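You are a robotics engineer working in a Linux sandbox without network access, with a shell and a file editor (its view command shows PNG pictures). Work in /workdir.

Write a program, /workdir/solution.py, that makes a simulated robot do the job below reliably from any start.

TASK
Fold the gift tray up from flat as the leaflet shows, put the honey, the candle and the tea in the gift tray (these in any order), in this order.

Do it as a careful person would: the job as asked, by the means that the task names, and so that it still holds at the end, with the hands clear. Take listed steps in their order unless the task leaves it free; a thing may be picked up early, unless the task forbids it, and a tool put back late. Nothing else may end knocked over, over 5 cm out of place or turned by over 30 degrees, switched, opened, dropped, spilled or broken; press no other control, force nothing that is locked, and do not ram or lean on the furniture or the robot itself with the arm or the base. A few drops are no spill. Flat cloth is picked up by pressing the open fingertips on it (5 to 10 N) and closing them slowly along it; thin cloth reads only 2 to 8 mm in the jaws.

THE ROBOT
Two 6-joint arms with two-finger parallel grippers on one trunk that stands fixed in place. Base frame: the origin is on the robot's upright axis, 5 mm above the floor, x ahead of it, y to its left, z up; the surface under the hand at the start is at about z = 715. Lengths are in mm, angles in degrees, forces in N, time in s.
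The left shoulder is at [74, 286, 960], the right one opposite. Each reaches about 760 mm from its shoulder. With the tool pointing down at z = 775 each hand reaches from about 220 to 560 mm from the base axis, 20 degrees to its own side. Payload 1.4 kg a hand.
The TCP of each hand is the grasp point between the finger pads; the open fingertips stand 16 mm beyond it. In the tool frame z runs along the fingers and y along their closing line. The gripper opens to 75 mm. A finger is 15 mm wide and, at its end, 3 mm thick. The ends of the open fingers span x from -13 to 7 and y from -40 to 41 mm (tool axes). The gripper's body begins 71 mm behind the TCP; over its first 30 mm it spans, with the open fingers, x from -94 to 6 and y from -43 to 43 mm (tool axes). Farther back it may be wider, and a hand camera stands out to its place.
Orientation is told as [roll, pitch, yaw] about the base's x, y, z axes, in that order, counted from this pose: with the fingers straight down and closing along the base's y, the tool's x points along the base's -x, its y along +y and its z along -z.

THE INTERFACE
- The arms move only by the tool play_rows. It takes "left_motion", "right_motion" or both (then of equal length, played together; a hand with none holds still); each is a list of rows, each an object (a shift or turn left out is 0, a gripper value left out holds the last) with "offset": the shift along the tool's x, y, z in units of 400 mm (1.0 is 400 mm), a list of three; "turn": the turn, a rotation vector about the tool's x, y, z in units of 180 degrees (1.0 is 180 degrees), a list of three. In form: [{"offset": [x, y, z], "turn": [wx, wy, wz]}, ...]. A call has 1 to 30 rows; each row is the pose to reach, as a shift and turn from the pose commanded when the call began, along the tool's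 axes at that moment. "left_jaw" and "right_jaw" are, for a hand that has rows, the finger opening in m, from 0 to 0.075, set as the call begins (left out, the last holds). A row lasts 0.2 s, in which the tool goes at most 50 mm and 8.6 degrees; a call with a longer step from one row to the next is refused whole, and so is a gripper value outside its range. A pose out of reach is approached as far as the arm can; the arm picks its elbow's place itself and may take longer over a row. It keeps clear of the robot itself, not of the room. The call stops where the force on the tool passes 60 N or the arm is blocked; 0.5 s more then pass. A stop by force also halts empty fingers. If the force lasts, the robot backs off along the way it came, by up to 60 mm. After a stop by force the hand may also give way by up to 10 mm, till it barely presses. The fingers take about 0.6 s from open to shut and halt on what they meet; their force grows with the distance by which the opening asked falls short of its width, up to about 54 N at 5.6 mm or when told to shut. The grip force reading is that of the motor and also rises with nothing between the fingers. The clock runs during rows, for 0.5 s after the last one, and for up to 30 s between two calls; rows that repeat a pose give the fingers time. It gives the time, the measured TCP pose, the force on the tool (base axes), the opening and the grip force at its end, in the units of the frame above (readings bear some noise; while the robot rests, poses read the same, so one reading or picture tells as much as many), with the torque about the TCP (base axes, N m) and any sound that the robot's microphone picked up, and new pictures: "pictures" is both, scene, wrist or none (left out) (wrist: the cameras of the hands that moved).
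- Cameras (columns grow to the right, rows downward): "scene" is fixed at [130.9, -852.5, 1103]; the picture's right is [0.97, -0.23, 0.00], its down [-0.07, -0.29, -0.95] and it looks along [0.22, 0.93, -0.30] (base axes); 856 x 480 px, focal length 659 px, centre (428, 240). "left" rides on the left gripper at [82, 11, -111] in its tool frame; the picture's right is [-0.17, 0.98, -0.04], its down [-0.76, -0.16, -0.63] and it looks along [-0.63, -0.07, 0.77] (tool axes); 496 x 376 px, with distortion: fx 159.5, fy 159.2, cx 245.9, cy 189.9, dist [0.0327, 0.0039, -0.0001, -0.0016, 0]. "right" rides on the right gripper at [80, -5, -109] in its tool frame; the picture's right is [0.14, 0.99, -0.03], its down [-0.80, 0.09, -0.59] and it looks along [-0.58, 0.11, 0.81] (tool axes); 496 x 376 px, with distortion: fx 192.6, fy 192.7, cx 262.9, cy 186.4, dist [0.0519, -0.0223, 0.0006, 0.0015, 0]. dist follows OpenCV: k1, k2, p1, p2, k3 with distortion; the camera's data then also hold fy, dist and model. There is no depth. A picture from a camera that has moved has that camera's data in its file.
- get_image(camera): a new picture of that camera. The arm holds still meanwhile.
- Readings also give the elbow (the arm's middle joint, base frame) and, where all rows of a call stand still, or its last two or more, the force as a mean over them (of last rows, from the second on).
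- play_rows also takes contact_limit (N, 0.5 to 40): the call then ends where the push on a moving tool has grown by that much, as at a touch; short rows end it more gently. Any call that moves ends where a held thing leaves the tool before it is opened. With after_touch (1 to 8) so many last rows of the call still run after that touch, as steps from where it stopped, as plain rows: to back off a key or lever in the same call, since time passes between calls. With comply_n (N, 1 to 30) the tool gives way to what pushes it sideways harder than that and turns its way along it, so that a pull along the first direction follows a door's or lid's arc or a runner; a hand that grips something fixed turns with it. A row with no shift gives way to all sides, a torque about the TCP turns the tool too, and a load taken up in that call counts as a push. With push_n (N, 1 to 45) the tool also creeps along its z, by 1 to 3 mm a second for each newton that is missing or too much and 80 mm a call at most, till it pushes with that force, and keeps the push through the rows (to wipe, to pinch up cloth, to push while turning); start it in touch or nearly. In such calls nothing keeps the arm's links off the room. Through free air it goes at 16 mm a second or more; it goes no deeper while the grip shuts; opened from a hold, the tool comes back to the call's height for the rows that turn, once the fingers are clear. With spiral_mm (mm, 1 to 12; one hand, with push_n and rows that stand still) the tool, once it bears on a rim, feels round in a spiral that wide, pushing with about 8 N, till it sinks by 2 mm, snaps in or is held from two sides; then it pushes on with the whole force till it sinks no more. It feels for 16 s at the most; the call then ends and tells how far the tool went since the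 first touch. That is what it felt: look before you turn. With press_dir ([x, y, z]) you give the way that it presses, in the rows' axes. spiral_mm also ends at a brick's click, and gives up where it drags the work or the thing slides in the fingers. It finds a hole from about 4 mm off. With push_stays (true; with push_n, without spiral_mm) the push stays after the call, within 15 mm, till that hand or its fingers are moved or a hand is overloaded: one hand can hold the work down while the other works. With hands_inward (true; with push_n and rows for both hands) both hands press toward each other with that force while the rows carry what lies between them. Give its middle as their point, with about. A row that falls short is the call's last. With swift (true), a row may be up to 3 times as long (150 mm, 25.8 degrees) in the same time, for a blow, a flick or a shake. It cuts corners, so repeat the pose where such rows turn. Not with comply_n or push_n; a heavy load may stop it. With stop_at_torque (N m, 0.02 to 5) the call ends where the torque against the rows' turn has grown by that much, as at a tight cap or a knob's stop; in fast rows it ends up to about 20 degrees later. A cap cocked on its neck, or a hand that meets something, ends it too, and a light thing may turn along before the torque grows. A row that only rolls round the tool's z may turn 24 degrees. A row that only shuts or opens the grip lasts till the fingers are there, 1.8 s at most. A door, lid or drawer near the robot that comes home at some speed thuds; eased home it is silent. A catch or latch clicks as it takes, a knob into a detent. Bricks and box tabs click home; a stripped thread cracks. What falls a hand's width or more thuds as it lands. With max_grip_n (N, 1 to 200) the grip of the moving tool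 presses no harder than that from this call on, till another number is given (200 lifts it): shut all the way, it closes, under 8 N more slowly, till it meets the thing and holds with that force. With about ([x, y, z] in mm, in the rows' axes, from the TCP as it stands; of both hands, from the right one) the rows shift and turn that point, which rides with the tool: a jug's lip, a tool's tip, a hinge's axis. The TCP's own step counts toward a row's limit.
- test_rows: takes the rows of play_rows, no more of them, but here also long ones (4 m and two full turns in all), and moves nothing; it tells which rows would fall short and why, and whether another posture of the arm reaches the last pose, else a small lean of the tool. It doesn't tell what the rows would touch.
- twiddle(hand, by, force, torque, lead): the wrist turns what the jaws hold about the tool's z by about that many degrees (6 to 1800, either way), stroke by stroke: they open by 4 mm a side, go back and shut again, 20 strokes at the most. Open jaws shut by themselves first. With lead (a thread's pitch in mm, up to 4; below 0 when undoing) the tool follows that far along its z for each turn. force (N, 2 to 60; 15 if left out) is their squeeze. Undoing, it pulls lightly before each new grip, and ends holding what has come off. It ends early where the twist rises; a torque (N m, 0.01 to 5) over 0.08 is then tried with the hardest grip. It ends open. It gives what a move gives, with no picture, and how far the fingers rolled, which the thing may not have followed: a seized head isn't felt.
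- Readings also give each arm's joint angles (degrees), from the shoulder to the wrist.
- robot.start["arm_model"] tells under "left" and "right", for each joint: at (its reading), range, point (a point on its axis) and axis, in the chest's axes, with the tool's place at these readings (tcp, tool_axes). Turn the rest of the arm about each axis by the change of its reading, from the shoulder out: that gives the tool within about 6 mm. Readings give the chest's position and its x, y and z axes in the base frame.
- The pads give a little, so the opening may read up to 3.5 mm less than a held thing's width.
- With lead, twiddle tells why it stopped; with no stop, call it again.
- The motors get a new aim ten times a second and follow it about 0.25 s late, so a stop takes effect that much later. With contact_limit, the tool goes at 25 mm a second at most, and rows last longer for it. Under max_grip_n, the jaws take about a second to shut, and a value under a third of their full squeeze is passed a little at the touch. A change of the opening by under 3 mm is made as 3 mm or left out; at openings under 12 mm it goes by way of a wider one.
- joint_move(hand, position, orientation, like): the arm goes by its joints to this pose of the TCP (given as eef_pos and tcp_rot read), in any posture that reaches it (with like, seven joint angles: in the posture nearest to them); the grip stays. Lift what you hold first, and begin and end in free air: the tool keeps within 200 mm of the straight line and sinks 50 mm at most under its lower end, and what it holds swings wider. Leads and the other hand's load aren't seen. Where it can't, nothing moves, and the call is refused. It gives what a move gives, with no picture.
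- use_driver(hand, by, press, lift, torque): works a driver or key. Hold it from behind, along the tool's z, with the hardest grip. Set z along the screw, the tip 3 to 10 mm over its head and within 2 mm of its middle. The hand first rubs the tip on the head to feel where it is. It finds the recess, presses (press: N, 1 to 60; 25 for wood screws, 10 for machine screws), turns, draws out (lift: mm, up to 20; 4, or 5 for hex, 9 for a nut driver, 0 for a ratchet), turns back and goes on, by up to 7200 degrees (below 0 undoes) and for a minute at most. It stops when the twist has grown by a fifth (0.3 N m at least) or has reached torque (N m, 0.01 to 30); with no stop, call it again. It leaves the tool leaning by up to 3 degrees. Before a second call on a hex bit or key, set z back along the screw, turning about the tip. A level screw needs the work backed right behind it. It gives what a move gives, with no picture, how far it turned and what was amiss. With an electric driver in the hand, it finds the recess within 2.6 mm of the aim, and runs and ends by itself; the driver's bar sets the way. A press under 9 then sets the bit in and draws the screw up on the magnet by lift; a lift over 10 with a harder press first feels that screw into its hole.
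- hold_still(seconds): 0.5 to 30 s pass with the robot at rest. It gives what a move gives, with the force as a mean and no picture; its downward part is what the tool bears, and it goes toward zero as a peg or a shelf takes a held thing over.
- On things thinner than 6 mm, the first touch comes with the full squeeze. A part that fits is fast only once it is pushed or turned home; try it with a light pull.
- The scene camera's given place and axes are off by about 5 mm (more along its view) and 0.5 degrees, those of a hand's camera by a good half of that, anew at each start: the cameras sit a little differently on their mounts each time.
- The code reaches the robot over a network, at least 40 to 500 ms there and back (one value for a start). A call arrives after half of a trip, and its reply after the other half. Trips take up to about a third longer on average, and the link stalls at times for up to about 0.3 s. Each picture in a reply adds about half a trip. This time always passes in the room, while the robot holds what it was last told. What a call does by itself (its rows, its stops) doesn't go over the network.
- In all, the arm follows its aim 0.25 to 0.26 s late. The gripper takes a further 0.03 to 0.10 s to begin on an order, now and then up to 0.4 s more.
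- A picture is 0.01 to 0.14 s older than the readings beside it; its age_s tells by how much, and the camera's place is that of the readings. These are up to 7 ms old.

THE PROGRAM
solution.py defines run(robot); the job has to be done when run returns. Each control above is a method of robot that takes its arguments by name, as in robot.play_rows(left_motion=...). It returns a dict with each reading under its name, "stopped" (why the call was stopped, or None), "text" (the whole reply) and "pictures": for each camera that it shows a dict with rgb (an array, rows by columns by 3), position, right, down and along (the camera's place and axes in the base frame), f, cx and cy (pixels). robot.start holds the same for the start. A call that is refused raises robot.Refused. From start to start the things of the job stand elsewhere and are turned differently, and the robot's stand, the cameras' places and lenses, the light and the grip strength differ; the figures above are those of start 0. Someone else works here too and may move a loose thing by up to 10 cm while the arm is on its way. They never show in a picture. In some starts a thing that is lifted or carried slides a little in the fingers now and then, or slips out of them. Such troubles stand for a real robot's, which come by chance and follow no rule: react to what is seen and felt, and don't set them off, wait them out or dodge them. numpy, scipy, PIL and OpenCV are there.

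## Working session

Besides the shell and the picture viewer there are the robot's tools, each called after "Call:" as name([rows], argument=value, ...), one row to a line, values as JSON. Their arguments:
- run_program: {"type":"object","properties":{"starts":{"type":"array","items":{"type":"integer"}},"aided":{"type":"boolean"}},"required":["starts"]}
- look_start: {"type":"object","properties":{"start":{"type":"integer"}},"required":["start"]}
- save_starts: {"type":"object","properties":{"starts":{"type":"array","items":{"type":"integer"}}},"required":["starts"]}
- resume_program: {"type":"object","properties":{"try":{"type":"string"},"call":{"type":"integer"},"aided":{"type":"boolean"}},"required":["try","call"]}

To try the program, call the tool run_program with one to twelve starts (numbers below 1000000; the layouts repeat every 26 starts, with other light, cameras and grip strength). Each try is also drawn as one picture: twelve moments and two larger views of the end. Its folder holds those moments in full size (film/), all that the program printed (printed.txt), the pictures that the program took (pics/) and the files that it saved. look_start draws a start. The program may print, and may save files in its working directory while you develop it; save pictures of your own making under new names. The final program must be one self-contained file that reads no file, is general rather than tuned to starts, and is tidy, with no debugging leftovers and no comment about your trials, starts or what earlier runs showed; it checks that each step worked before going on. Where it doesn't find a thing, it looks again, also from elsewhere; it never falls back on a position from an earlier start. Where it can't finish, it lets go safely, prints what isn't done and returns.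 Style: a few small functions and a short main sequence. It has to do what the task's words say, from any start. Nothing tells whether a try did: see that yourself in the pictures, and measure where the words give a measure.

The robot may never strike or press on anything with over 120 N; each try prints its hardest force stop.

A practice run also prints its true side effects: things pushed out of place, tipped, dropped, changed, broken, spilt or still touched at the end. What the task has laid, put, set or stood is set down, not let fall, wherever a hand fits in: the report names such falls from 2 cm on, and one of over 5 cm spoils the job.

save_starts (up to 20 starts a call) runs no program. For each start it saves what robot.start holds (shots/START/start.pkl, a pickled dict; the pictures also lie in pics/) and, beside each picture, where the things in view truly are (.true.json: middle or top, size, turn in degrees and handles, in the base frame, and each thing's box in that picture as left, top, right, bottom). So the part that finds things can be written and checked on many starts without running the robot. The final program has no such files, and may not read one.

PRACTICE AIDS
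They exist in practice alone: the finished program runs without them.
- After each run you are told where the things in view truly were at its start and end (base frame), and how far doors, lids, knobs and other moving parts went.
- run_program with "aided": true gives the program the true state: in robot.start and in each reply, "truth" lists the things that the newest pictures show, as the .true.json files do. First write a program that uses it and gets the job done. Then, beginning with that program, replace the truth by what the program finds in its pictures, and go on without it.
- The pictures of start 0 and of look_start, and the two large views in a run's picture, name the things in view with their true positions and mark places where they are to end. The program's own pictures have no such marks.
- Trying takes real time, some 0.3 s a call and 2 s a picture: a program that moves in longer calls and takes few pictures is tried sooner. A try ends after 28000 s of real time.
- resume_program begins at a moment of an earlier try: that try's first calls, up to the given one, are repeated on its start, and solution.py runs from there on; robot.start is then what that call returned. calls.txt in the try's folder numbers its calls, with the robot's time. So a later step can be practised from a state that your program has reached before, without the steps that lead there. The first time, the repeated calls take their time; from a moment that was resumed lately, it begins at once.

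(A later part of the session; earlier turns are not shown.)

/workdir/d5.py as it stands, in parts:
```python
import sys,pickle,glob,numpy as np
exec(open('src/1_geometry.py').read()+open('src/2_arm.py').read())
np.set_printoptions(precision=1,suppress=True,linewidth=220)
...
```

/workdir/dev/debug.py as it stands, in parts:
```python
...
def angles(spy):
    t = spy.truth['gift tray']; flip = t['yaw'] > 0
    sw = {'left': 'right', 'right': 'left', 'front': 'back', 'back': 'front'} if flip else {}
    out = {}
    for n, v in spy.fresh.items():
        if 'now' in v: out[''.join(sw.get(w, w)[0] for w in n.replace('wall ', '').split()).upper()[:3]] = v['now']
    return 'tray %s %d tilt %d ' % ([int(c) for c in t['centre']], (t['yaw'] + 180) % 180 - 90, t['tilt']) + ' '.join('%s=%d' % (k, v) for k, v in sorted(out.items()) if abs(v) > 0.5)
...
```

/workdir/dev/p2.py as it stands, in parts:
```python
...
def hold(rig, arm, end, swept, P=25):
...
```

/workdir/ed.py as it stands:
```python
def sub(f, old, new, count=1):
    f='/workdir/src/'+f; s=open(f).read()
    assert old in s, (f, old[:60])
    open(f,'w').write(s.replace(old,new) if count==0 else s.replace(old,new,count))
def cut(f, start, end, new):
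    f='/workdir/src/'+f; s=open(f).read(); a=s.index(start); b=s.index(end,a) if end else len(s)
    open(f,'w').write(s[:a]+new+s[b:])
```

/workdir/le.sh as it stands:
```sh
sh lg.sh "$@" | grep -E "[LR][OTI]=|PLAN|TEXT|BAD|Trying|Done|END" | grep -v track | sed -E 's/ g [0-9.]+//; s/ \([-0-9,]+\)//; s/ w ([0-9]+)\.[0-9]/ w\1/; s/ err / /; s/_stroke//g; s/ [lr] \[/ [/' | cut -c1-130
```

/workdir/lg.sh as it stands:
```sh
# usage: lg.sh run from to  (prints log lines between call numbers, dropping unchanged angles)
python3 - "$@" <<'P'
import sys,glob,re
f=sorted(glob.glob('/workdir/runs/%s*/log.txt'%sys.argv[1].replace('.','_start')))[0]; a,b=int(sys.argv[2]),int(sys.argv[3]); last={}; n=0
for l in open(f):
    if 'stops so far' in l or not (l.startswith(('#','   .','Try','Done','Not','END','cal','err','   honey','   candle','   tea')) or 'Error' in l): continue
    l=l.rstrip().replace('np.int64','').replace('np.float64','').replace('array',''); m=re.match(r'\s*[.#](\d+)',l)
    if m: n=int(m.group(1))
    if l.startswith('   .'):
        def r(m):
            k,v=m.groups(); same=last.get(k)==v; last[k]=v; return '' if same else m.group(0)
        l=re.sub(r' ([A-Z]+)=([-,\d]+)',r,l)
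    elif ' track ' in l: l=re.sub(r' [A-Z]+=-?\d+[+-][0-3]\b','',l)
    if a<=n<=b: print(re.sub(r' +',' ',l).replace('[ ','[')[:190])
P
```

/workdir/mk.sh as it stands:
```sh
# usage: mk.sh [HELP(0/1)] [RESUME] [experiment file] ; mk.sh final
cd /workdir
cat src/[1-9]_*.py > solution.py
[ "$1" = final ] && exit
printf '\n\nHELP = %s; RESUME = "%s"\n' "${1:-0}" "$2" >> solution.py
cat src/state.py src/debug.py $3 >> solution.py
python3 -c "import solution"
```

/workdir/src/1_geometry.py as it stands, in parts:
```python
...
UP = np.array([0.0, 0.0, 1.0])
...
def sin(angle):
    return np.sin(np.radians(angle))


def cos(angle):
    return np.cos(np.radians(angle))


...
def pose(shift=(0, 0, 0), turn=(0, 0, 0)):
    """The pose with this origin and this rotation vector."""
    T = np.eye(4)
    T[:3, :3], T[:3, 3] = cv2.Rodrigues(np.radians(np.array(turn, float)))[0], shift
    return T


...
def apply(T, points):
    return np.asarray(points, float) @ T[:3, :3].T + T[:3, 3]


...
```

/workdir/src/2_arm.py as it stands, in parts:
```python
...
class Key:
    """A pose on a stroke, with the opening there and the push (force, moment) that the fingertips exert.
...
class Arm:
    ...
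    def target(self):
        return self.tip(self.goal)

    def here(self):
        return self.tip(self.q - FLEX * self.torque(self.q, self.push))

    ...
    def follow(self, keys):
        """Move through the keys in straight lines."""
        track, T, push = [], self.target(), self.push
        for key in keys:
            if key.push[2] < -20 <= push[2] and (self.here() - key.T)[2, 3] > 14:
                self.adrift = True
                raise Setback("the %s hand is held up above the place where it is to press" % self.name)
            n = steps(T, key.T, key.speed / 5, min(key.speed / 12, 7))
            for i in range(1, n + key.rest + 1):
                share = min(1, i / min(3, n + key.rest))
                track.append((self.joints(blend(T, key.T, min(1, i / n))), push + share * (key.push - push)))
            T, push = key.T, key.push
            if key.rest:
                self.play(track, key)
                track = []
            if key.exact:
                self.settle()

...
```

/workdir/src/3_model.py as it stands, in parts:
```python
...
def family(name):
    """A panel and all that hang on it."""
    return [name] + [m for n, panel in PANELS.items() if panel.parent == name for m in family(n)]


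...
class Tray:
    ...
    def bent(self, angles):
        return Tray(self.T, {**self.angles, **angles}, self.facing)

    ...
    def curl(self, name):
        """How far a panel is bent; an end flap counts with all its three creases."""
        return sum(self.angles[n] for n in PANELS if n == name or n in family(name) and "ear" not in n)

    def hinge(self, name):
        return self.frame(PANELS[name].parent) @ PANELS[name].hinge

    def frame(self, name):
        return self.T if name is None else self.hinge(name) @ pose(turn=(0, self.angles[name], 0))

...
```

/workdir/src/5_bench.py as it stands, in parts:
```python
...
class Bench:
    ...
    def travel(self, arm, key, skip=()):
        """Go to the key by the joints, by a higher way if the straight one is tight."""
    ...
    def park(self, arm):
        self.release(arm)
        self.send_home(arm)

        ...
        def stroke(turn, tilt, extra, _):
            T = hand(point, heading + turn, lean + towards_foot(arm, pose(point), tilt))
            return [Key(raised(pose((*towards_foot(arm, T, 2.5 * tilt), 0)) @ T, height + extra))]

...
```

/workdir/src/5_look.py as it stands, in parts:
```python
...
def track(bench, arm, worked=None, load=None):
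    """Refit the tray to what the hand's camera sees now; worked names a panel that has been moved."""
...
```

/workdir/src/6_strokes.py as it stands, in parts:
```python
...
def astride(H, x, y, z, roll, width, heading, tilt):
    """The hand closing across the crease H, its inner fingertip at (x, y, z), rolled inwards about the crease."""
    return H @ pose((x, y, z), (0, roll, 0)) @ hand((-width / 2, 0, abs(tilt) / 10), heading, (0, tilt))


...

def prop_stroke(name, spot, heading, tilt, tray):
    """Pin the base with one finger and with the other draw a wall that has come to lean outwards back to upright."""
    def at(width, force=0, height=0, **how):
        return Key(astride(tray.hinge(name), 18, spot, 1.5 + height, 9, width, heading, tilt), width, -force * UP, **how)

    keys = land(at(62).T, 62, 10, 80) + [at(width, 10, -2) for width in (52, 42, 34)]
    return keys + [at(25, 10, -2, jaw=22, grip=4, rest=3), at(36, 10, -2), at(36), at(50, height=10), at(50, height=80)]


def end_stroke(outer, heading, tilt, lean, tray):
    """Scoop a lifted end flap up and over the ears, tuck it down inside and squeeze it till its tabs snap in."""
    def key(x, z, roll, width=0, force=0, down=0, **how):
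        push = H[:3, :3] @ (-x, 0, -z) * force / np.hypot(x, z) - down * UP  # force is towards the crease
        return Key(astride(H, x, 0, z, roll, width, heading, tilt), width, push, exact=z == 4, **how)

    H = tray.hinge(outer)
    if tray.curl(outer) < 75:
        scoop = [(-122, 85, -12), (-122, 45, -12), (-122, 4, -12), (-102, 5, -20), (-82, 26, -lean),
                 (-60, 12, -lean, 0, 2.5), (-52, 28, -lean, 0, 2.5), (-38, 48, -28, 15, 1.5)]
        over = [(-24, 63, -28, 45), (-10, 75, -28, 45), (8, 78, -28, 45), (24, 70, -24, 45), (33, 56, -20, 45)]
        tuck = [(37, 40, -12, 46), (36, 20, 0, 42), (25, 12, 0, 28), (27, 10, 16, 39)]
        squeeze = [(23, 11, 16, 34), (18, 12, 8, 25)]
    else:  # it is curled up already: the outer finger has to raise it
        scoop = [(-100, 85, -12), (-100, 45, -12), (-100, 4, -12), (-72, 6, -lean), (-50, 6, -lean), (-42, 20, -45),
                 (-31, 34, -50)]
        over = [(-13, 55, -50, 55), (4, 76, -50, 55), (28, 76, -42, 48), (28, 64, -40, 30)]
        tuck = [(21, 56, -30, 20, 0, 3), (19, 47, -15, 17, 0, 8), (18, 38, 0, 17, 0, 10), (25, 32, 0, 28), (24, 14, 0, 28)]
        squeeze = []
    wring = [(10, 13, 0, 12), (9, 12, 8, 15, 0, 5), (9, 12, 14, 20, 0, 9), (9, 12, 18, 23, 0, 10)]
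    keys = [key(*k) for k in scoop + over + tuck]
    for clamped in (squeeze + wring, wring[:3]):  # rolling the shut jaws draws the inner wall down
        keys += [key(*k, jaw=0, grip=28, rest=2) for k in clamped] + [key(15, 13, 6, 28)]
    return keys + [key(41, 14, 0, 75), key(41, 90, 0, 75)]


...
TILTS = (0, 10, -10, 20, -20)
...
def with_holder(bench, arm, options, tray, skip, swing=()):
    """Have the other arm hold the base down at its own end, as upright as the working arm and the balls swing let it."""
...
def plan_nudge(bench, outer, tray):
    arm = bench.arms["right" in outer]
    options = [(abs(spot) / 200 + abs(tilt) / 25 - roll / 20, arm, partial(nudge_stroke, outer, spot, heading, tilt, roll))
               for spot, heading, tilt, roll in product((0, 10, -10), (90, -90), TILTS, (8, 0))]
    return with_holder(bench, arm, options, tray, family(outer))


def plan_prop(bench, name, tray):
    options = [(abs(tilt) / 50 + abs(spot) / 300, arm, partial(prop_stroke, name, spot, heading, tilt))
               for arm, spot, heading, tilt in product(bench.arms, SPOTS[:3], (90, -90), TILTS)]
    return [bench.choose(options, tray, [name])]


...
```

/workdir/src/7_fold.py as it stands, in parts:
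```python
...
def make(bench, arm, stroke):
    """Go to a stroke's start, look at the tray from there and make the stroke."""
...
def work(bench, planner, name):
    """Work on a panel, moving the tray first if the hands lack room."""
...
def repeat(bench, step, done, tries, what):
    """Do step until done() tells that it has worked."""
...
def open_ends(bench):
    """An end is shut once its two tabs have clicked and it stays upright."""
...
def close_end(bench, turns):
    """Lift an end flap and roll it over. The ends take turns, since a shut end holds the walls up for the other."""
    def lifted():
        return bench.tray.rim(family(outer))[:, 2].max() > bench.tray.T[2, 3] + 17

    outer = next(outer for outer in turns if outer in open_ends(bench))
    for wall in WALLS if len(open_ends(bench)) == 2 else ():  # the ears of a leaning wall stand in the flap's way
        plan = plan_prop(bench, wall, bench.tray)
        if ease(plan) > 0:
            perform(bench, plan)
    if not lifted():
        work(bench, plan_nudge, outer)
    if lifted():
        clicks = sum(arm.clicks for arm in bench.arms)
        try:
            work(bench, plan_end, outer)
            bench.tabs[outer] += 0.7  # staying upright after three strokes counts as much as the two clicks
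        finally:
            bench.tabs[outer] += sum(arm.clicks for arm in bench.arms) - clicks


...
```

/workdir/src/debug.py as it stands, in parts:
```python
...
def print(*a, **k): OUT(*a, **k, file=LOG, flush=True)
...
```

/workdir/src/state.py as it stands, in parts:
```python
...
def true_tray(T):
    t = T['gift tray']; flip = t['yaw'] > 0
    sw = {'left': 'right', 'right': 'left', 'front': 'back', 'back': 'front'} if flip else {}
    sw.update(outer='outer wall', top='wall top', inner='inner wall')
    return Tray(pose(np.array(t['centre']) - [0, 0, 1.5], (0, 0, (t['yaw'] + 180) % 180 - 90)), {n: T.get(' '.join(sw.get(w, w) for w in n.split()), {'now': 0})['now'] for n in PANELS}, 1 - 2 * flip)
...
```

```bash
cd /workdir && python3 - <<'E'
from ed import *
sub('6_strokes.py','''def prop_stroke(''','''def hoist_stroke(outer, heading, tilt, roll, tray):
    """Take the upright far half of an end flap by its faces and draw the near half up with it."""
    H, start = tray.hinge(outer), np.clip(tray.curl(outer) - 90, -25, roll)
    spot = apply(inv(H) @ tray.frame(family(outer)[-1]), (-26, 0, 0))

    def key(share, width, back=0, force=0, **how):
        angle, lean = np.array([tray.angles[outer], start]) * (1 - share) + np.array([95, roll]) * share
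        x, _, z = spot if share == 0 else (30 * sin(lean) - 55 * cos(angle), 0, 30 * cos(lean) + 55 * sin(angle))
        T = astride(H, x, 0, z, lean, 0, heading, tilt) @ pose((0, 0, -back))
        return Key(T, width, H[:3, :3] @ (force * sin(angle), 0, force * cos(angle)), **how)

    keys = [key(0, 45, 60), key(0, 45, exact=True), key(0, 3, rest=3, jaw=0, grip=18)]
    keys += [key(share, 3, 0, 3, rest=8 * (share == 1), jaw=0, grip=18) for share in (0.2, 0.4, 0.6, 0.8, 1)]
    return keys + [key(0.55, 3, jaw=0, grip=18), key(0.55, 45), key(0.55, 45, 45)]


def prop_stroke(''')
sub('6_strokes.py','''    if tray.curl(outer) < 75:
        scoop''','''    if tray.curl(outer) - tray.angles[outer] < 75:
        scoop''')
sub('6_strokes.py','''def plan_prop(''','''def plan_hoist(bench, outer, tray):
    arm = bench.arms["right" in outer]
    options = [(abs(tilt) / 50 - roll / 60, arm, partial(hoist_stroke, outer, heading, tilt, roll))
               for heading, tilt, roll in product((90, -90), TILTS, (20, 10, 0))]
    return with_holder(bench, arm, options, tray, family(outer))


def plan_prop(''')
sub('7_fold.py','''        work(bench, plan_nudge, outer)
''','''        work(bench, plan_nudge, outer)
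    if bench.tray.angles[outer] < 15 and bench.tray.curl(outer) > 68:
        work(bench, plan_hoist, outer)
''')
E
cat > dev/exp_ends.py <<'E'

def experiment(bench):
    repeat(bench, partial(close_end, bench, cycle(list(bench.tabs))), lambda: not open_ends(bench), 2, "close both ends")
E
sh mk.sh 0 077_start15/s520 dev/exp_ends.py; sh lg.sh 077.17 330 400 | cut -c1-150 | tail -42
```

```text
 .330 l [75 -4 6] err [1 -4 1] F [4 -2 9] w 51.3 g 0.0 (356,145,5)
 .331 l [72 -4 6] err [3 -4 1] F [4 -1 8] w 41.1 g 0.0 (357,145,5)
 .332 l [69 -4 5] err [4 -4 2] F [4 -1 9] w 34.0 g 0.1 (358,145,5)
 .333 l [65 -4 4] err [4 -4 1] F [3 -1 9] w 22.1 g 3.0 (359,145,6) BW=92
 .334 l [70 -2 5] err [4 -2 1] F [-2 0 11] w 36.0 g 0.0 (356,144,6) BW=86
 .335 l [71 -1 7] err [5 -1 1] F [1 -2 -2] w 36.0 g 0.0 (356,144,6)
 .336 l [76 0 16] err [3 0 -1] F [0 0 -2] w 50.0 g 0.1 (356,144,6)
 .337 l [76 0 88] err [3 0 1] F [0 0 -1] w 50.0 g 0.0 (356,144,6)
#338 track (356,144,6) d[3. 0.3 1.1] 0.4 tilt0
#338 t658 STEP left outer
#338 t658 PLAN 1.0 r hold_stroke [] + 1.0 l nudge_stroke ['left outer', 0, 90, 0, 8]
 .339 l [-49 203 199] err [-1 0 -2] F [3 0 0] w 50.0 g 0.1 (356,144,6)
 .340 r [-27 -62 92] err [-2 0 -1] F [-5 -5 -1] w 0.0 g 45.6 (356,144,6)
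#341 track (356,144,6) d[0.6 1.2 0.3] 0.5 tilt0
 .342 r [-28 -62 89] err [-3 0 -4] F [3 3 0] w 0.0 g 45.1 (356,144,6)
 .343 r [-29 -62 6] err [-4 0 -4] F [-1 0 2] w 0.0 g 45.1 (356,144,6)
 .344 r [-26 -64 7] err [-1 -2 -3] F [-5 -3 0] w 0.0 g 45.3 (356,144,6)
 .345 r [-20 -56 14] err [5 6 4] F [-1 -1 -1] w 0.0 g 45.1 (356,144,6)
 .346 r [-21 -60 11] err [4 2 1] F [3 4 -1] w 0.0 g 45.4 (356,144,6)
 .347 r [-22 -60 3] err [3 2 2] F [1 0 2] w 0.0 g 45.1 (356,144,6)
 .348 r [-21 -59 7] err [4 3 6] F [-1 -2 37] w 0.0 g 45.2 (356,144,6)
 .349 r [-22 -57 7] err [3 5 6] F [-2 -5 36] w 0.0 g 45.3 (356,144,6)
 .350 l [0 225 90] err [0 0 -2] F [-1 0 2] w 0.0 g 41.2 (356,144,6)
#351 track (356,144,6) d[2.8 0.1 -0.7] 0.8 tilt0
 .352 l [2 225 90] err [2 0 -2] F [-2 0 0] w 0.0 g 41.0 (356,144,6)
 .353 l [-3 225 6] err [-3 0 -2] F [-1 0 2] w 0.0 g 41.2 (356,144,6)
 .354 l [-1 224 8] err [-1 -1 0] F [-3 0 2] w 0.0 g 41.3 (356,144,6)
 .355 l [-5 224 -2] err [-4 -1 -2] F [0 0 5] w 0.0 g 41.4 (356,144,6)
 .356 l [-4 216 -3] err [-4 -2 -2] F [0 11 6] w 0.0 g 41.1 (356,144,6)
 .357 l [-1 151 65] err [-1 -15 -8] F [-1 0 -2] w 0.0 g 41.3 (356,144,6) LT=3 LI=-1
 .358 l [0 169 98] err [0 0 -1] F [0 1 -2] w 0.0 g 41.6 (356,144,6)
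 .359 l [-1 247 110] err [-1 -1 -1] F [0 -1 -2] w 0.0 g 40.9 (356,144,6)
#360 track (356,144,6) d[2.9 0.9 -0.7] 0.8 tilt0 LT=3-4
#360 t695 PLAN 1.0 l prop_stroke ['front wall', 0, -90, 0]
 .361 l [-47 203 200] err [0 -1 -2] F [0 0 -3] w 0.0 g 41.4 (356,144,6)
 .362 r [-25 -60 5] err [2 2 3] F [0 2 -1] w 0.0 g 45.3 (356,144,6)
 .363 r [-26 -60 96] err [2 1 4] F [0 0 -2] w 0.0 g 45.2 (356,144,6)
 .364 r [-129 -482 202] err [-1 0 0] F [3 -1 1] w 0.0 g 45.6 (356,144,6)
 .365 l [-81 0 84] err [-2 0 -4] F [1 0 3] w 61.9 g 0.1 (356,144,6)
#366 track (356,144,6) d[2.9 0.9 -0.7] 0.8 tilt0 LT=3-4
TypeError: Spy.__getattr__.<locals>.call() takes 0 positional arguments but 1 was given
END calls 366 time 711.7 cpu 55
```

Call:
resume_program(try="077_start15", call=520, aided=true)

```text
start 15: the program ran to its end; ended at 1072 s after 83 calls; force stops 0; side effects: gift is still touched; picture: runs/087_start15/film.png
truly, at the start (base frame, mm): gift tray middle [394.0, 14.0, 712.0], turned 54.0 degrees; honey middle [486.0, 307.0, 742.0], turned 12.0 degrees; gift tray inside top [391.0, 17.0, 714.0], turned 54.0 degrees; candle middle [384.0, -331.0, 744.0], turned 59.0 degrees; tea middle [428.0, -244.0, 746.0], turned 23.0 degrees; gift tray right back ear middle [396.0, 173.0, 712.0], turned to 0.0 degrees (shut 90.0, open 0.0); gift tray back wall middle [319.0, 69.0, 712.0], turned to 0.0 degrees (shut 90.0, open 0.0); gift tray right outer wall middle [471.0, 119.0, 712.0], turned to 0.0 degrees (shut 90.0, open 0.0); gift tray right wall top middle [488.0, 143.0, 712.0], turned to 0.0 degrees (shut 90.0, open 0.0); gift tray right inner wall middle [506.0, 167.0, 712.0], turned to 0.0 degrees (shut 90.0, open 0.0); gift tray right front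 ear middle [544.0, 64.0, 712.0], turned to 0.0 degrees (shut 90.0, open 0.0); gift tray front wall middle [469.0, -41.0, 712.0], turned to 0.0 degrees (shut 90.0, open 0.0); gift tray left back ear middle [243.0, -36.0, 712.0], turned to 0.0 degrees (shut 90.0, open 0.0); gift tray left outer wall middle [317.0, -91.0, 712.0], turned to 0.0 degrees (shut 90.0, open 0.0); gift tray left wall top middle [299.0, -115.0, 712.0], turned to 0.0 degrees (shut 90.0, open 0.0); gift tray left front ear middle [391.0, -145.0, 712.0], turned to 0.0 degrees (shut 90.0, open 0.0)
truly, at the end (base frame, mm): gift tray middle [372.0, 52.0, 712.0], turned 78.0 degrees; honey middle [524.0, 226.0, 742.0], turned 4.0 degrees; gift tray inside top [368.0, 52.0, 714.0], turned 78.0 degrees; candle middle [384.0, -331.0, 744.0], turned 59.0 degrees; tea middle [428.0, -244.0, 746.0], turned 23.0 degrees; gift tray right inner wall middle [392.0, 146.0, 740.0], turned to 92.3 degrees (shut 90.0, open 0.0); gift tray right outer wall middle [393.0, 153.0, 739.0], turned to 89.5 degrees (shut 90.0, open 0.0); gift tray right wall top middle [392.0, 150.0, 766.0], turned to 87.0 degrees (shut 90.0, open 0.0); gift tray right back ear middle [356.0, 157.0, 738.0], turned to 89.6 degrees (shut 90.0, open 0.0); gift tray right front ear middle [429.0, 142.0, 739.0], turned to 89.6 degrees (shut 90.0, open 0.0); gift tray left inner wall middle [348.0, -68.0, 784.0], turned to 1.5 degrees (shut 90.0, open 0.0); gift tray back wall middle [307.0, 65.0, 739.0], turned to 88.6 degrees (shut 90.0, open 0.0); gift tray front wall middle [438.0, 38.0, 739.0], turned to 88.1 degrees (shut 90.0, open 0.0); gift tray left wall top middle [345.0, -80.0, 757.0], turned to 62.4 degrees (shut 90.0, open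 0.0); gift tray left back ear middle [315.0, -41.0, 738.0], turned to 86.2 degrees (shut 90.0, open 0.0); gift tray left front ear middle [389.0, -56.0, 739.0], turned to 85.8 degrees (shut 90.0, open 0.0)
truly, parts that move: gift tray right back ear turns from 90 (shut) to 0 (open) degrees: 0 at the start, -68.3 to 153.5 on the way, 89.6 at the end; gift tray back wall turns from 90 (shut) to 0 (open) degrees: 0 at the start, 0 to 157.8 on the way, 88.6 at the end; gift tray right outer wall turns from 90 (shut) to 0 (open) degrees: 0 at the start, 0 to 90.6 on the way, 89.5 at the end; gift tray right wall top turns from 90 (shut) to 0 (open) degrees: 0 at the start, 0 to 99.8 on the way, 87 at the end; gift tray right inner wall turns from 90 (shut) to 0 (open) degrees: 0 at the start, -0.1 to 109.7 on the way, 92.3 at the end; gift tray right front ear turns from 90 (shut) to 0 (open) degrees: 0 at the start, -60.9 to 150.5 on the way, 89.6 at the end; gift tray front wall turns from 90 (shut) to 0 (open) degrees: 0 at the start, 0 to 155.5 on the way, 88.1 at the end; gift tray left back ear turns from 90 (shut) to 0 (open) degrees: 0 at the start, -68.3 to 153.2 on the way, 86.2 at the end
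END calls 603 time 1071.7 cpu 7
```

```bash
cd /workdir && sh le.sh 087 0 900; sh lg.sh 087 0 900 | grep track
```

```text
#520 t951 PLAN 0.8 l hold [] + 1.0 r hoist ['right outer', -90, 0, 10]
 .521 [-1 -162 93] [-1 0 -1] F [3 3 -1] w44 FW=88 BW=89 LFE=89 LBE=89 LO=89 LT=87 LI=92 RFE=84 RBE=80 RO=2 RT=84
 .528 [1 -159 33] [1 1 0] F [1 1 0] w2 RT=86
 .529 [0 -96 85] [0 -3 -1] F [-3 -8 1] w2 RFE=90 RBE=90 RO=90 RT=17 RI=-6
 .530 [1 -136 73] [1 -1 -2] F [2 3 -1] w2 RFE=85 RBE=85 RO=51 RT=45
 .531 [1 -135 75] [1 -1 0] F [2 3 -1] w44 RBE=84 RO=46
#534 t975 PLAN 0.3 l hold [] + 0.8 r end ['right outer', -90, 10, 35]
 .535 [-1 -227 87] [-1 -1 -1] F [3 2 0] w0 RO=45
 .545 [4 -144 48] [4 4 2] F [0 -1 -2] w14 RBE=85 RO=51 RT=51
 .546 [1 -147 54] [2 1 -1] F [0 -1 -1] w44 RFE=86 RBE=86 RO=56 RT=56
 .547 [1 -134 65] [1 -1 -2] F [0 -2 -1] w44 RO=60 RT=60
 .548 [0 -116 69] [0 0 -1] F [-2 -2 2] w44 RFE=87 RBE=87 RO=64 RT=70
 .549 [1 -100 63] [1 1 0] F [-1 -3 1] w44 RO=70 RT=81 RI=1
 .550 [1 -86 62] [1 6 12] F [-3 -4 7] w44 RFE=89 RBE=89 RO=84 RT=80
 .551 [1 -79 60] [1 10 22] F [-4 -5 13] w44 RFE=90 RBE=90 RO=90 RT=83
 .552 [1 -79 55] [1 9 32] F [-4 -4 18] w42 RT=97
 .553 [2 -87 54] [2 5 40] F [-2 0 25] w28 RT=98
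 .554 [2 -83 50] [2 12 33] F [-2 -2 14] w39 RFE=89 RBE=89 RO=89 RI=7
 .555 [3 -92 53] [3 5 35] F [1 3 10] w17 RI=10
 .556 [3 -96 54] [3 1 37] F [0 1 15] w0 RI=4
 .558 [2 -95 55] [2 7 39] F [-2 -3 26] w0 RI=6
 .559 [2 -94 56] [2 10 39] F [-1 -1 28] w0 RO=90 RT=100 RI=7
 .560 [3 -94 56] [3 11 38] F [-2 -1 27] w0 RFE=90 RBE=90 RT=101 RI=8
 .561 [3 -84 53] [3 18 36] F [0 3 14] w28 RFE=89 RBE=89 RT=98 RI=1
 .563 [2 -95 55] [2 6 39] F [-2 -3 26] w0 RT=99
 .564 [3 -95 56] [3 9 39] F [-2 -2 27] w0 RI=3
 .565 [4 -84 53] [4 19 36] F [-1 3 14] w28 RFE=89 RBE=89 RT=98 RI=1
 .566 [1 -111 29] [1 -11 12] F [0 0 2] w74 RFE=84 RBE=80 RO=25 RT=84
 .567 [5 -103 91] [5 -3 -1] F [0 -1 -1] w74 RBE=82 RO=39 RT=62
#569 t1024 PLAN 0.5 l hold [] + 0.8 r end ['right outer', -90, 10, 28]
 .581 [-2 -138 33] [-2 -3 -3] F [1 1 0] w0 RFE=85 RBE=84 RO=47
 .582 [-3 -137 33] [-3 -2 -3] F [0 -1 2] w55 RFE=87 RBE=86 RO=61
 .583 [1 -116 56] [1 1 -1] F [-1 -1 -2] w55 RO=63 RT=63
 .584 [1 -94 61] [1 -1 -1] F [-1 -1 -2] w48 RFE=88 RBE=88 RO=76 RT=64
 .585 [0 -88 60] [0 -1 3] F [-1 -4 4] w30 RFE=90 RBE=90 RO=90 RT=63
 .587 [2 -91 54] [2 2 7] F [-2 -6 15] w17 RT=78
 .588 [2 -90 53] [2 4 13] F [-1 -3 19] w17 RT=93
 .589 [1 -91 50] [1 1 15] F [1 -2 7] w28 RFE=89 RBE=89 RO=84 RT=97 RI=3
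 .591 [3 -98 51] [3 1 36] F [-1 -1 15] w2 RFE=90 RBE=90 RO=90 RT=98 RI=1
 .592 [3 -96 53] [3 6 37] F [-1 -3 25] w0 RFE=89 RBE=89 RO=86
 .594 [4 -95 55] [4 10 37] F [-1 -1 27] w0 RT=97
 .595 [3 -109 52] [3 -7 36] F [0 -1 16] w27 RO=87 RT=100 RI=4
 .596 [4 -98 51] [4 2 36] F [0 -1 18] w0 RFE=90 RBE=90 RO=90 RT=96 RI=1
 .597 [3 -96 53] [3 5 37] F [0 -2 26] w0 RT=98
 .598 [4 -96 54] [4 8 38] F [-2 -1 28] w0 RT=99
 .599 [3 -108 52] [3 -6 36] F [0 -1 17] w27 RI=2
 .601 [2 -103 89] [2 -3 -3] F [0 1 -2] w74 RFE=86 RBE=85 RO=51 RT=62 RI=1
END calls 603 time 1071.7 cpu 7
#522 track (372,52,-12) d[3.2 1.1 -0.8] 1.8 tilt0 RT=84-24 RI=0+28
#534 track (372,52,-12) d[0.7 0.8 0.7] 2.3 tilt0 RT=45-45 RI=0+49
#536 track (372,52,-12) d[2.4 -0.2 -1.8] 2.0 tilt0 RT=45-45 RI=0+49
#569 track (372,52,-12) d[3.6 -0.4 -0.1] 1.8 tilt0 RT=62+14 RI=0+109
#571 track (372,52,-12) d[2.1 -3.5 0.9] 2.3 tilt0 BW=87+4 RT=62+11 RI=0+104
#603 track (372,52,-12) d[3.7 -0.7 1.2] 1.8 tilt0 RO=51+8 RT=62-62 RI=1+55
```

```bash
cd /workdir && cp src/6_strokes.py old/6_strokes_087.py && python3 - <<'E'
from ed import *
cut('6_strokes.py','    if tray.curl(outer) - tray.angles[outer] < 75:','    wring = [','''    if tray.curl(outer) < 68 and tray.angles[outer] < 20:
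        scoop = [(-122, 85, -12), (-122, 45, -12), (-122, 4, -12), (-102, 5, -20), (-82, 26, -lean),
                 (-60, 12, -lean, 0, 2.5), (-52, 28, -lean, 0, 2.5), (-36, 46, -28, 15, 1.5)]
        over = [(-24, 63, -28, 45), (-10, 75, -28, 45), (8, 78, -28, 45), (24, 70, -24, 45), (33, 56, -20, 45)]
    else:  # it is curled up already: the outer finger has to raise it
        scoop = [(-100, 85, -12), (-100, 45, -12), (-100, 4, -12), (-72, 6, -lean), (-50, 6, -lean), (-42, 20, -45),
                 (-31, 34, -50)]
        over = [(-13, 55, -50, 55), (4, 76, -50, 55), (28, 74, -44, 48), (35, 62, -32, 44), (35, 52, -20, 42)]
    tuck = [(37, 40, -12, 46), (36, 20, 0, 42), (25, 12, 0, 28), (27, 10, 16, 39)]
    squeeze = [(23, 11, 16, 34), (18, 12, 8, 25)]
''')
sub('2_arm.py','''            if key.push[2] < -20 <= push[2] and (self.here() - key.T)[2, 3] > 14:
''','''            presses = key.push[2] < -20 <= push[2] or key.jaw < key.width and not key.load
            if presses and (self.here() - self.target())[2, 3] > 14:
''')
E
sh mk.sh 0 077_start15/s520 dev/exp_ends.py; cat src/8_pack.py
```

```text
# ---------------------------------------------------------------- packing

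GRIPS = {"honey": 20, "candle": 20, "tea": 3}
BERTHS = [(-24, 56), (-24, -56), (24, 0)]


def pick_stroke(bench, name, heading, tilt, slack, _):
    """Take an item by its sides, a little below its top, and lift it."""
    item = bench.things[name]
    footing, height = item.footing(), np.ptp(item.corners()[:, 2])
    T = footing @ pose((0, 0, max(22, height - 22)), (0, 0, heading)) @ hand((0, 0, 0), 0, (tilt, 0)) @ pose((3, 0, 14))
    width = np.ptp(item.corners() @ T[:3, 1])
    wide, before = min(75, width + slack), T @ pose((0, 0, -45))
    return [Key(raised(before, 40), wide), Key(before, wide, rest=0), Key(T, wide, exact=True),
            Key(raised(T, 80), width, grip=GRIPS[name], load=item.moved(inv(T) @ item.T))]


def put_stroke(held, spot, heading, tray):
    """Set the item of the key held down in the tray, press it lightly on the base and let go."""
    hold = inv(held.load.moved(held.T @ held.load.T).footing()) @ held.T
    T = tray.T @ pose((*spot, 3), (0, 0, heading + 90 - bearing(hold[:3, 1]))) @ hold
    width, wide, shut = held.width, min(75, held.width + 16), dict(jaw=held.jaw, grip=held.grip, load=held.load)
    return [Key(raised(T, 75), width, **shut), Key(raised(T, 40), width, rest=0, **shut),
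            Key(raised(T, 16), width, exact=True, **shut), Key(raised(T, -2), width, -2 * UP, speed=25, rest=2, **shut),
            Key(raised(T, -2), wide, rest=3), Key(raised(T, 30), wide, rest=0, speed=40), Key(raised(T, 80), wide)]


def plan_pick(bench, name):
    item = bench.things[name]
    any_way = item.radius and item.T[2, 2] > 0.5
    options = []
    for arm, heading, tilt, slack in product(bench.arms, range(0, 360, 15 if any_way else 90), (0, -15, 15, -30, -40, -50), (34, 18)):
        width = np.ptp(item.corners() @ (item.footing() @ pose(turn=(0, 0, heading)))[:3, 1])
        cost = abs(tilt) / 100 + width / 50 - slack / 80 + distance(arm.foot, item.T) / 2000
        options += [(cost, arm, partial(pick_stroke, bench, name, heading, tilt, slack))] * int(width < 62)
    return bench.choose(options, bench.tray, [name])


def plan_put(bench, arm, held):
    shifts = [(0, 0), (10, 0), (-10, 0), (0, 8), (0, -8), (0, 25), (0, -25), (48, 0), (-48, 0)]
    options = [(norm(shift) / 80, arm, partial(put_stroke, held, np.add(berth, shift), heading))
               for berth, shift, heading in product(BERTHS, shifts, range(-135, 136, 15))]
    return bench.choose(options, bench.tray)[2]


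def refit(bench, view, name):
    """Refit an item to the view; if it is not where it was thought to be, it has gone astray."""
    item = bench.things.pop(name)
    fitted, error = fit_item([item_evidence(view, bench.things.values(), bench.tray)], item, False)
    if error < 0.15 and distance(item.T, fitted.T) < 18:
        bench.things[name] = fitted
    else:
        bench.astray[name] = item


def round_up(bench):
    """Find the items that have gone astray, looking first where they were last."""
    for name, item in list(bench.astray.items()):
        arm = min(bench.arms, key=lambda arm: distance(arm.foot, item.T))
        bench.park(bench.other(arm))
        inspect(bench, arm)
        views = [bench.view(arm.name)]
        for heading, aside in ((30, 40), (-30, -40)):
            bench.hover(arm, np.r_[item.T[:2, 3] + (0, aside), bench.tray.T[2, 3]], 170, heading)
            views.append(bench.view(arm.name))
        bench.things[name] = search(bench, item, views, False)
        del bench.astray[name]


def take(bench, name):
    """Pick an item up; gives the arm and the keys that it went through."""
    clearance, arm, stroke = plan_pick(bench, name)
    if clearance < 0:
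        raise Setback("there is no room to take the " + name)
    bench.park(bench.other(arm))
    bench.release(arm)
    bench.travel(arm, stroke(bench.tray)[0])
    refit(bench, bench.view(arm.name, near=bench.things[name]), name)
    if bench.astray:
        raise Setback("the %s has moved" % name)
    keys = stroke(bench.tray)
    bench.astray[name] = bench.things.pop(name)
    arm.follow(keys[:-1])
    keys[-1].jaw = arm.close_on(keys[-1])
    arm.follow(keys[-1:])
    if arm.squeeze < 0.5:
        raise Setback("the %s is not in the jaws" % name)
    return arm, keys


def carry(bench, name):
    """Take one item to the tray and see that it, and all that were there, are in it."""
    arm, pick = take(bench, name)
    held = pick[-1]
    try:
        bench.travel(arm, plan_put(bench, arm, held)(bench.tray)[0])
        track(bench, arm, load=held.load)
        put = plan_put(bench, arm, held)(bench.tray)
        bench.travel(arm, put[0])
    except Setback:
        bench.astray[name] = held.load.moved(arm.here() @ held.load.T)
        if arm.squeeze > 0.5:  # set it back where it stood
            bench.travel(arm, held)
            arm.follow([Key(pick[-2].T, held.jaw, grip=held.grip)] + pick[-2::-1])
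        raise
    arm.follow(put[1:4])
    bench.astray[name] = held.load.moved(raised(put[3].T, 2) @ held.load.T)
    arm.follow(put[4:])
    bench.things[name] = bench.astray.pop(name)
    inspect(bench, arm)
    view = bench.view(arm.name)
    for packed in [name for name in GRIPS if name not in unpacked(bench)]:
        refit(bench, view, packed)


def unpacked(bench):
    def inside(item):
        return (np.abs(apply(inv(bench.tray.T), item.T[:3, 3])[:2]) < (54, 82)).all()

    return [name for name in GRIPS if name in bench.astray or not inside(bench.things[name])]


def pack_next(bench):
    round_up(bench)
    if unpacked(bench):
        carry(bench, max(unpacked(bench), key=lambda name: plan_pick(bench, name)[0]))


def pack(bench):
    with suppress(Setback):
        centre(bench)
    repeat(bench, partial(pack_next, bench), lambda: not unpacked(bench), 12, "put all three items in the tray")
```

Call:
resume_program(try="077_start15", call=520, aided=true)

```text
start 15: the program ran to its end; ended at 1029 s after 50 calls; force stops 0; side effects: gift is still touched; picture: runs/088_start15/film.png
truly, at the start (base frame, mm): gift tray middle [394.0, 14.0, 712.0], turned 54.0 degrees; honey middle [486.0, 307.0, 742.0], turned 12.0 degrees; gift tray inside top [391.0, 17.0, 714.0], turned 54.0 degrees; candle middle [384.0, -331.0, 744.0], turned 59.0 degrees; tea middle [428.0, -244.0, 746.0], turned 23.0 degrees; gift tray right back ear middle [396.0, 173.0, 712.0], turned to 0.0 degrees (shut 90.0, open 0.0); gift tray back wall middle [319.0, 69.0, 712.0], turned to 0.0 degrees (shut 90.0, open 0.0); gift tray right outer wall middle [471.0, 119.0, 712.0], turned to 0.0 degrees (shut 90.0, open 0.0); gift tray right wall top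 middle [488.0, 143.0, 712.0], turned to 0.0 degrees (shut 90.0, open 0.0); gift tray right inner wall middle [506.0, 167.0, 712.0], turned to 0.0 degrees (shut 90.0, open 0.0); gift tray right front ear middle [544.0, 64.0, 712.0], turned to 0.0 degrees (shut 90.0, open 0.0); gift tray front wall middle [469.0, -41.0, 712.0], turned to 0.0 degrees (shut 90.0, open 0.0); gift tray left back ear middle [243.0, -36.0, 712.0], turned to 0.0 degrees (shut 90.0, open 0.0); gift tray left outer wall middle [317.0, -91.0, 712.0], turned to 0.0 degrees (shut 90.0, open 0.0); gift tray left wall top middle [299.0, -115.0, 712.0], turned to 0.0 degrees (shut 90.0, open 0.0); gift tray left front ear middle [391.0, -145.0, 712.0], turned to 0.0 degrees (shut 90.0, open 0.0)
truly, at the end (base frame, mm): gift tray middle [372.0, 52.0, 712.0], turned 78.0 degrees; honey middle [524.0, 226.0, 742.0], turned 4.0 degrees; gift tray inside top [369.0, 52.0, 714.0], turned 78.0 degrees; candle middle [384.0, -331.0, 744.0], turned 59.0 degrees; tea middle [428.0, -244.0, 746.0], turned 23.0 degrees; gift tray right inner wall middle [392.0, 146.0, 740.0], turned to 92.2 degrees (shut 90.0, open 0.0); gift tray right outer wall middle [393.0, 153.0, 739.0], turned to 89.5 degrees (shut 90.0, open 0.0); gift tray right wall top middle [392.0, 150.0, 766.0], turned to 87.0 degrees (shut 90.0, open 0.0); gift tray right back ear middle [356.0, 157.0, 738.0], turned to 89.6 degrees (shut 90.0, open 0.0); gift tray left wall top middle [352.0, -47.0, 765.0], turned to 90.5 degrees (shut 90.0, open 0.0); gift tray back wall middle [307.0, 65.0, 739.0], turned to 89.4 degrees (shut 90.0, open 0.0); gift tray front wall middle [438.0, 38.0, 739.0], turned to 89.4 degrees (shut 90.0, open 0.0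); gift tray left inner wall middle [353.0, -43.0, 739.0], turned to 88.8 degrees (shut 90.0, open 0.0); gift tray left outer wall middle [352.0, -50.0, 739.0], turned to 89.5 degrees (shut 90.0, open 0.0); gift tray left back ear middle [316.0, -39.0, 738.0], turned to 89.6 degrees (shut 90.0, open 0.0); gift tray left front ear middle [389.0, -54.0, 738.0], turned to 89.6 degrees (shut 90.0, open 0.0)
truly, parts that move: gift tray right back ear turns from 90 (shut) to 0 (open) degrees: 0 at the start, 0 to 89.6 on the way, 89.6 at the end; gift tray back wall turns from 90 (shut) to 0 (open) degrees: 0 at the start, 0 to 89.4 on the way, 89.4 at the end; gift tray right outer wall turns from 90 (shut) to 0 (open) degrees: 0 at the start, 0 to 89.5 on the way, 89.5 at the end; gift tray right wall top turns from 90 (shut) to 0 (open) degrees: 0 at the start, 0 to 87 on the way, 87 at the end; gift tray right inner wall turns from 90 (shut) to 0 (open) degrees: 0 at the start, 0 to 92.2 on the way, 92.2 at the end; gift tray right front ear turns from 90 (shut) to 0 (open) degrees: 0 at the start, 0 to 0 on the way, 0 at the end; gift tray front wall turns from 90 (shut) to 0 (open) degrees: 0 at the start, 0 to 89.4 on the way, 89.4 at the end; gift tray left back ear turns from 90 (shut) to 0 (open) degrees: 0 at the start, 0 to 93.1 on the way, 89.6 at the end
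END calls 570 time 1028.4 cpu 5
```

```bash
cd /workdir && sh le.sh 088 534 900;  sh mk.sh 0 066_start4/s445 dev/exp_ends.py
```

```text
#534 t975 PLAN 0.3 l hold [] + 0.9 r end ['right outer', -90, 10, 28]
 .546 [-2 -139 33] [-2 -4 -3] F [1 0 2] w0 RBE=85 RO=48
 .547 [-3 -138 32] [-3 -3 -4] F [0 -2 2] w55 RFE=87 RBE=87 RO=71 RT=50
 .548 [2 -116 57] [2 2 0] F [-1 0 -2] w55 RO=67 RT=63
 .549 [2 -94 60] [2 -1 0] F [0 -1 -2] w48 RFE=88 RBE=88 RO=80 RT=64 RI=1
 .550 [1 -88 54] [1 0 1] F [-2 -3 2] w44 RFE=89 RBE=89 RO=87 RT=73
 .551 [1 -89 49] [1 0 1] F [-1 -3 2] w41 RT=88 RI=2
 .552 [2 -84 41] [2 5 3] F [-2 -3 1] w46 RO=88 RT=98 RI=4
 .553 [3 -84 30] [3 4 7] F [-2 -4 5] w42 BW=88 RO=89 RT=99 RI=26
 .554 [3 -94 24] [4 -1 9] F [0 0 6] w26 RI=51
 .555 [3 -95 15] [3 0 -3] F [0 -5 0] w39 RI=56
 .556 [3 -97 16] [3 -1 -2] F [1 -1 0] w32 RFE=93 RBE=92 RO=90 RT=84 RI=77
 .557 [4 -101 18] [4 -3 2] F [1 0 -2] w14 RFE=91 RBE=91 RT=68 RI=108
 .558 [4 -101 18] [4 -1 2] F [2 2 -2] w9 RFE=89 RBE=89 RT=69 RI=110
#559 TEXT heard: click, click
 .559 [4 -101 19] [4 1 3] F [-4 -8 9] w11 RFE=90 RBE=90 RT=79 RI=100
 .560 [3 -102 20] [3 2 3] F [-3 -8 12] w15 RT=82 RI=97
 .561 [3 -102 20] [4 3 2] F [-2 -9 13] w17 RT=84 RI=95
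 .562 [0 -103 17] [0 0 1] F [3 3 -1] w27 FW=89 BW=89 RFE=89 RBE=89 RO=89 RT=85 RI=93
 .563 [-3 -101 14] [-3 -2 -1] F [1 2 0] w9 RT=86 RI=94
 .564 [-4 -101 16] [-4 1 0] F [-4 -8 7] w11 RFE=90 RBE=90 RO=90 RT=88 RI=92
 .565 [-4 -102 17] [-4 2 0] F [-3 -9 11] w15 RT=90 RI=90
 .566 [1 -103 17] [1 -1 0] F [1 2 -1] w28 RFE=89 RBE=89 RO=89 RI=88
END calls 570 time 1028.4 cpu 5
```

Call:
resume_program(try="066_start4", call=445, aided=true)

```text
start 4: the program ran to its end; ended at 1014 s after 74 calls; force stops 0; side effects: gift is still touched; picture: runs/089_start4/film.png
truly, at the start (base frame, mm): gift tray middle [386.0, 106.0, 720.0], turned -104.0 degrees; honey middle [508.0, 396.0, 747.0], turned -128.0 degrees; gift tray inside top [390.0, 105.0, 721.0], turned -104.0 degrees; candle middle [419.0, -276.0, 755.0], turned 114.0 degrees; tea middle [304.0, -288.0, 757.0], turned -163.0 degrees; gift tray right inner wall middle [342.0, -78.0, 720.0], turned to 0.0 degrees (shut 90.0, open 0.0); gift tray left front ear middle [327.0, 253.0, 720.0], turned to 0.0 degrees (shut 90.0, open 0.0); gift tray right wall top middle [348.0, -50.0, 720.0], turned to 0.0 degrees (shut 90.0, open 0.0); gift tray right outer wall middle [355.0, -21.0, 720.0], turned to 0.0 degrees (shut 90.0, open 0.0); gift tray left outer wall middle [416.0, 232.0, 720.0], turned to 0.0 degrees (shut 90.0, open 0.0); gift tray front wall middle [295.0, 127.0, 720.0], turned to 0.0 degrees (shut 90.0, open 0.0); gift tray left wall top middle [423.0, 261.0, 720.0], turned to 0.0 degrees (shut 90.0, open 0.0); gift tray right front ear middle [266.0, 1.0, 720.0], turned to 0.0 degrees (shut 90.0, open 0.0); gift tray left inner wall middle [430.0, 290.0, 720.0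], turned to 0.0 degrees (shut 90.0, open 0.0); gift tray right back ear middle [445.0, -42.0, 720.0], turned to 0.0 degrees (shut 90.0, open 0.0); gift tray left back ear middle [505.0, 210.0, 720.0], turned to 0.0 degrees (shut 90.0, open 0.0)
truly, at the end (base frame, mm): gift tray middle [371.0, 61.0, 720.0], turned -91.0 degrees; honey middle [508.0, 396.0, 747.0], turned -128.0 degrees; gift tray inside top [375.0, 61.0, 721.0], turned -91.0 degrees; candle middle [419.0, -276.0, 755.0], turned 114.0 degrees; tea middle [304.0, -288.0, 757.0], turned -163.0 degrees; gift tray left inner wall middle [372.0, 158.0, 747.0], turned to 89.8 degrees (shut 90.0, open 0.0); gift tray left outer wall middle [372.0, 165.0, 747.0], turned to 89.5 degrees (shut 90.0, open 0.0); gift tray left front ear middle [335.0, 162.0, 746.0], turned to 89.6 degrees (shut 90.0, open 0.0); gift tray left wall top middle [372.0, 162.0, 773.0], turned to 89.4 degrees (shut 90.0, open 0.0); gift tray front wall middle [304.0, 62.0, 747.0], turned to 89.4 degrees (shut 90.0, open 0.0); gift tray right wall top middle [369.0, -39.0, 773.0], turned to 92.5 degrees (shut 90.0, open 0.0); gift tray back wall middle [437.0, 61.0, 747.0], turned to 89.5 degrees (shut 90.0, open 0.0); gift tray right inner wall middle [369.0, -35.0, 747.0], turned to 86.8 degrees (shut 90.0, open 0.0); gift tray right outer wall middle [369.0, -42.0, 747.0], turned to 89.5 degrees (shut 90.0, open 0.0); gift tray right front ear middle [332.0, -38.0, 746.0], turned to 89.6 degrees (shut 90.0, open 0.0); gift tray right back ear middle [407.0, -39.0, 745.0], turned to 89.6 degrees (shut 90.0, open 0.0)
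truly, parts that move: gift tray right inner wall turns from 90 (shut) to 0 (open) degrees: 0 at the start, -28.5 to 119.7 on the way, 86.8 at the end; gift tray left front ear turns from 90 (shut) to 0 (open) degrees: 0 at the start, -41.7 to 153.1 on the way, 89.6 at the end; gift tray right wall top turns from 90 (shut) to 0 (open) degrees: 0 at the start, 0 to 100 on the way, 92.5 at the end; gift tray right outer wall turns from 90 (shut) to 0 (open) degrees: 0 at the start, -0.1 to 90.5 on the way, 89.5 at the end; gift tray left outer wall turns from 90 (shut) to 0 (open) degrees: 0 at the start, 0 to 90.5 on the way, 89.5 at the end; gift tray front wall turns from 90 (shut) to 0 (open) degrees: 0 at the start, 0 to 150 on the way, 89.4 at the end; gift tray left wall top turns from 90 (shut) to 0 (open) degrees: 0 at the start, 0 to 99.7 on the way, 89.4 at the end; gift tray right front ear turns from 90 (shut) to 0 (open) degrees: 0 at the start, -41.7 to 154.1 on the way, 89.6 at the end
END calls 519 time 1013.5 cpu 6
```

```bash
cd /workdir && sh le.sh 089 0 900
```

```text
#445 t884 PLAN 1.0 l hold [] + 0.9 r hoist ['right outer', -90, 0, 0]
 .446 [-47 -407 208] [-2 -1 0] F [3 1 0] w0 FW=87 BW=89 LFE=89 LBE=89 LO=89 LT=89 LI=89 RFE=85 RBE=84 RO=21 RT=58 RI=48
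 .466 [-2 -154 44] [-2 -18 0] F [3 -1 0] w2 RO=13 RT=52 RI=29
 .467 [-2 -99 83] [-2 0 -3] F [-4 -6 -1] w2 RFE=90 RBE=90 RO=90 RT=28 RI=-28
 .468 [0 -133 77] [0 -2 -2] F [3 3 -1] w2 RFE=86 RBE=87 RO=55 RT=42 RI=-7
 .469 [1 -132 78] [1 -1 -1] F [3 2 -1] w44 RFE=85 RBE=86 RO=46 RT=44 RI=-6
#472 t934 PLAN 0.8 l hold [] + 1.0 r end ['right outer', -90, 0, 42]
 .495 [-2 -135 33] [-2 -1 -3] F [2 0 -2] w0 RO=48
 .496 [-3 -135 32] [-2 -1 -4] F [1 -1 -2] w55 RFE=88 RBE=88 RO=79 RT=45 RI=-5
 .497 [1 -116 56] [1 1 0] F [0 -1 -2] w55 RO=76 RT=54 RI=1
 .498 [1 -93 59] [1 0 0] F [0 -1 -2] w48 RFE=89 RBE=89 RO=85 RT=60 RI=8
 .499 [0 -88 53] [0 -1 2] F [-1 -3 2] w44 RFE=90 RBE=90 RO=90 RT=65 RI=11
 .500 [1 -88 48] [1 1 2] F [-2 -2 1] w41 RT=75 RI=18
 .501 [1 -86 40] [1 3 3] F [-2 -3 1] w46 RFE=89 RBE=89 RO=89 RT=82 RI=26
 .502 [2 -87 26] [2 2 4] F [-3 -3 2] w42 RO=90 RT=95 RI=36
 .503 [3 -95 20] [3 -3 6] F [0 -1 5] w28 RT=99 RI=52
 .504 [3 -98 13] [3 -3 -4] F [-2 -5 1] w40 RT=90 RI=65
 .505 [4 -108 16] [4 -11 -1] F [3 -1 -1] w19 RFE=90 RBE=90 RT=68 RI=111
 .506 [3 -104 17] [3 -7 1] F [1 -1 1] w12 RT=60 RI=119
 .507 [4 -103 17] [4 -4 2] F [2 3 1] w8 RT=59
 .508 [6 -103 16] [6 -1 2] F [-3 -8 6] w11 RT=70 RI=109
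#509 TEXT heard: click, click
 .509 [7 -104 16] [7 0 1] F [-5 -9 11] w15 RT=84 RI=95
 .510 [8 -105 17] [8 1 -1] F [-2 -8 11] w18 RT=93 RI=87
 .511 [2 -100 17] [2 2 1] F [2 3 -2] w28 FW=89 RFE=89 RBE=89 RO=89 RT=91
 .512 [-4 -104 13] [-4 -5 -1] F [3 3 0] w9 RO=90 RI=89
 .513 [-2 -103 14] [-2 -1 -1] F [-3 -9 5] w11 RFE=90 RBE=90 RT=93 RI=86
 .514 [0 -103 14] [0 1 -1] F [-2 -8 9] w15 RT=94
 .515 [0 -101 15] [0 1 -1] F [2 2 -2] w28 RFE=89 RBE=89 RO=89 RT=92
END calls 519 time 1013.5 cpu 6
```

```bash
cd /workdir && cat > exp.py <<'E'

def experiment(b):
    outer = 'left outer'
    hold, (_, arm, stroke) = plan_nudge(b, outer, b.tray)
    b.park(arm); make(b, hold[1], hold[2])
    for N, roll, lift, top in TRIALS:
        b.travel(arm, stroke(b.tray)[0]); track(b, arm); tray = b.tray
        _, spot, heading, tilt, _ = stroke.args
        H, flat = tray.hinge(outer), tray.bent(dict.fromkeys(family(outer), 0))
        def at(a, off=0, z=0):
            E = flat.bent(dict(zip(family(outer), a * np.array([0.2, 0.4, 0.4])))).frame(family(outer)[-1])
            edge = apply(inv(H) @ E, (-52.2 - off, 0, 0))
            return astride(H, edge[0], spot, edge[2] + z, min(roll, 24 - a / 2.5), 5, heading, tilt)
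        arm.follow([Key(at(0, 7, 45), rest=0), Key(at(0, 7, 6), exact=True), Key(at(0, 7, -2), push=-3 * UP, speed=25), Key(at(0, 0, -2), push=H[:3, :3] @ (N + 2, 0, -3), rest=2)])
        out = []
        for a in range(0, 85, 4):
            arm.follow([Key(at(a), push=(H @ pose(turn=(0, a * lift, 0)))[:3, :3] @ (N, 0, (0.8 + a / 30) * lift), rest=1, speed=40)])
            t = true_tray(b.robot.truth); e = apply(inv(t.hinge(outer)) @ t.frame(family(outer)[-1]), (-52.2, 0, 0)); p = (inv(H) @ arm.here())[:3, 3]
            out.append('%d/%d(%d,%d,%d)' % (round(p[2]), round(e[2]), *[round(t.angles[n]) for n in family(outer)]))
            if t.angles[family(outer)[1]] > top or p[0] > e[0] + 12: break
        print('#%d TRIAL' % b.robot.n, N, roll, lift, *out)
        arm.follow([Key(at(a, 25)), Key(at(0, 30, 110), rest=3)])
TRIALS = [(8, 8, 1, 13), (8, 0, 1, 13), (8, -8, 1, 13), (14, 8, 0.3, 13), (14, 0, 0.3, 13), (14, -8, 0.3, 13), (8, 8, 1, 60)]
E
sh mk.sh 0 077_start17/s338 exp.py
```

```text
(no output)
```

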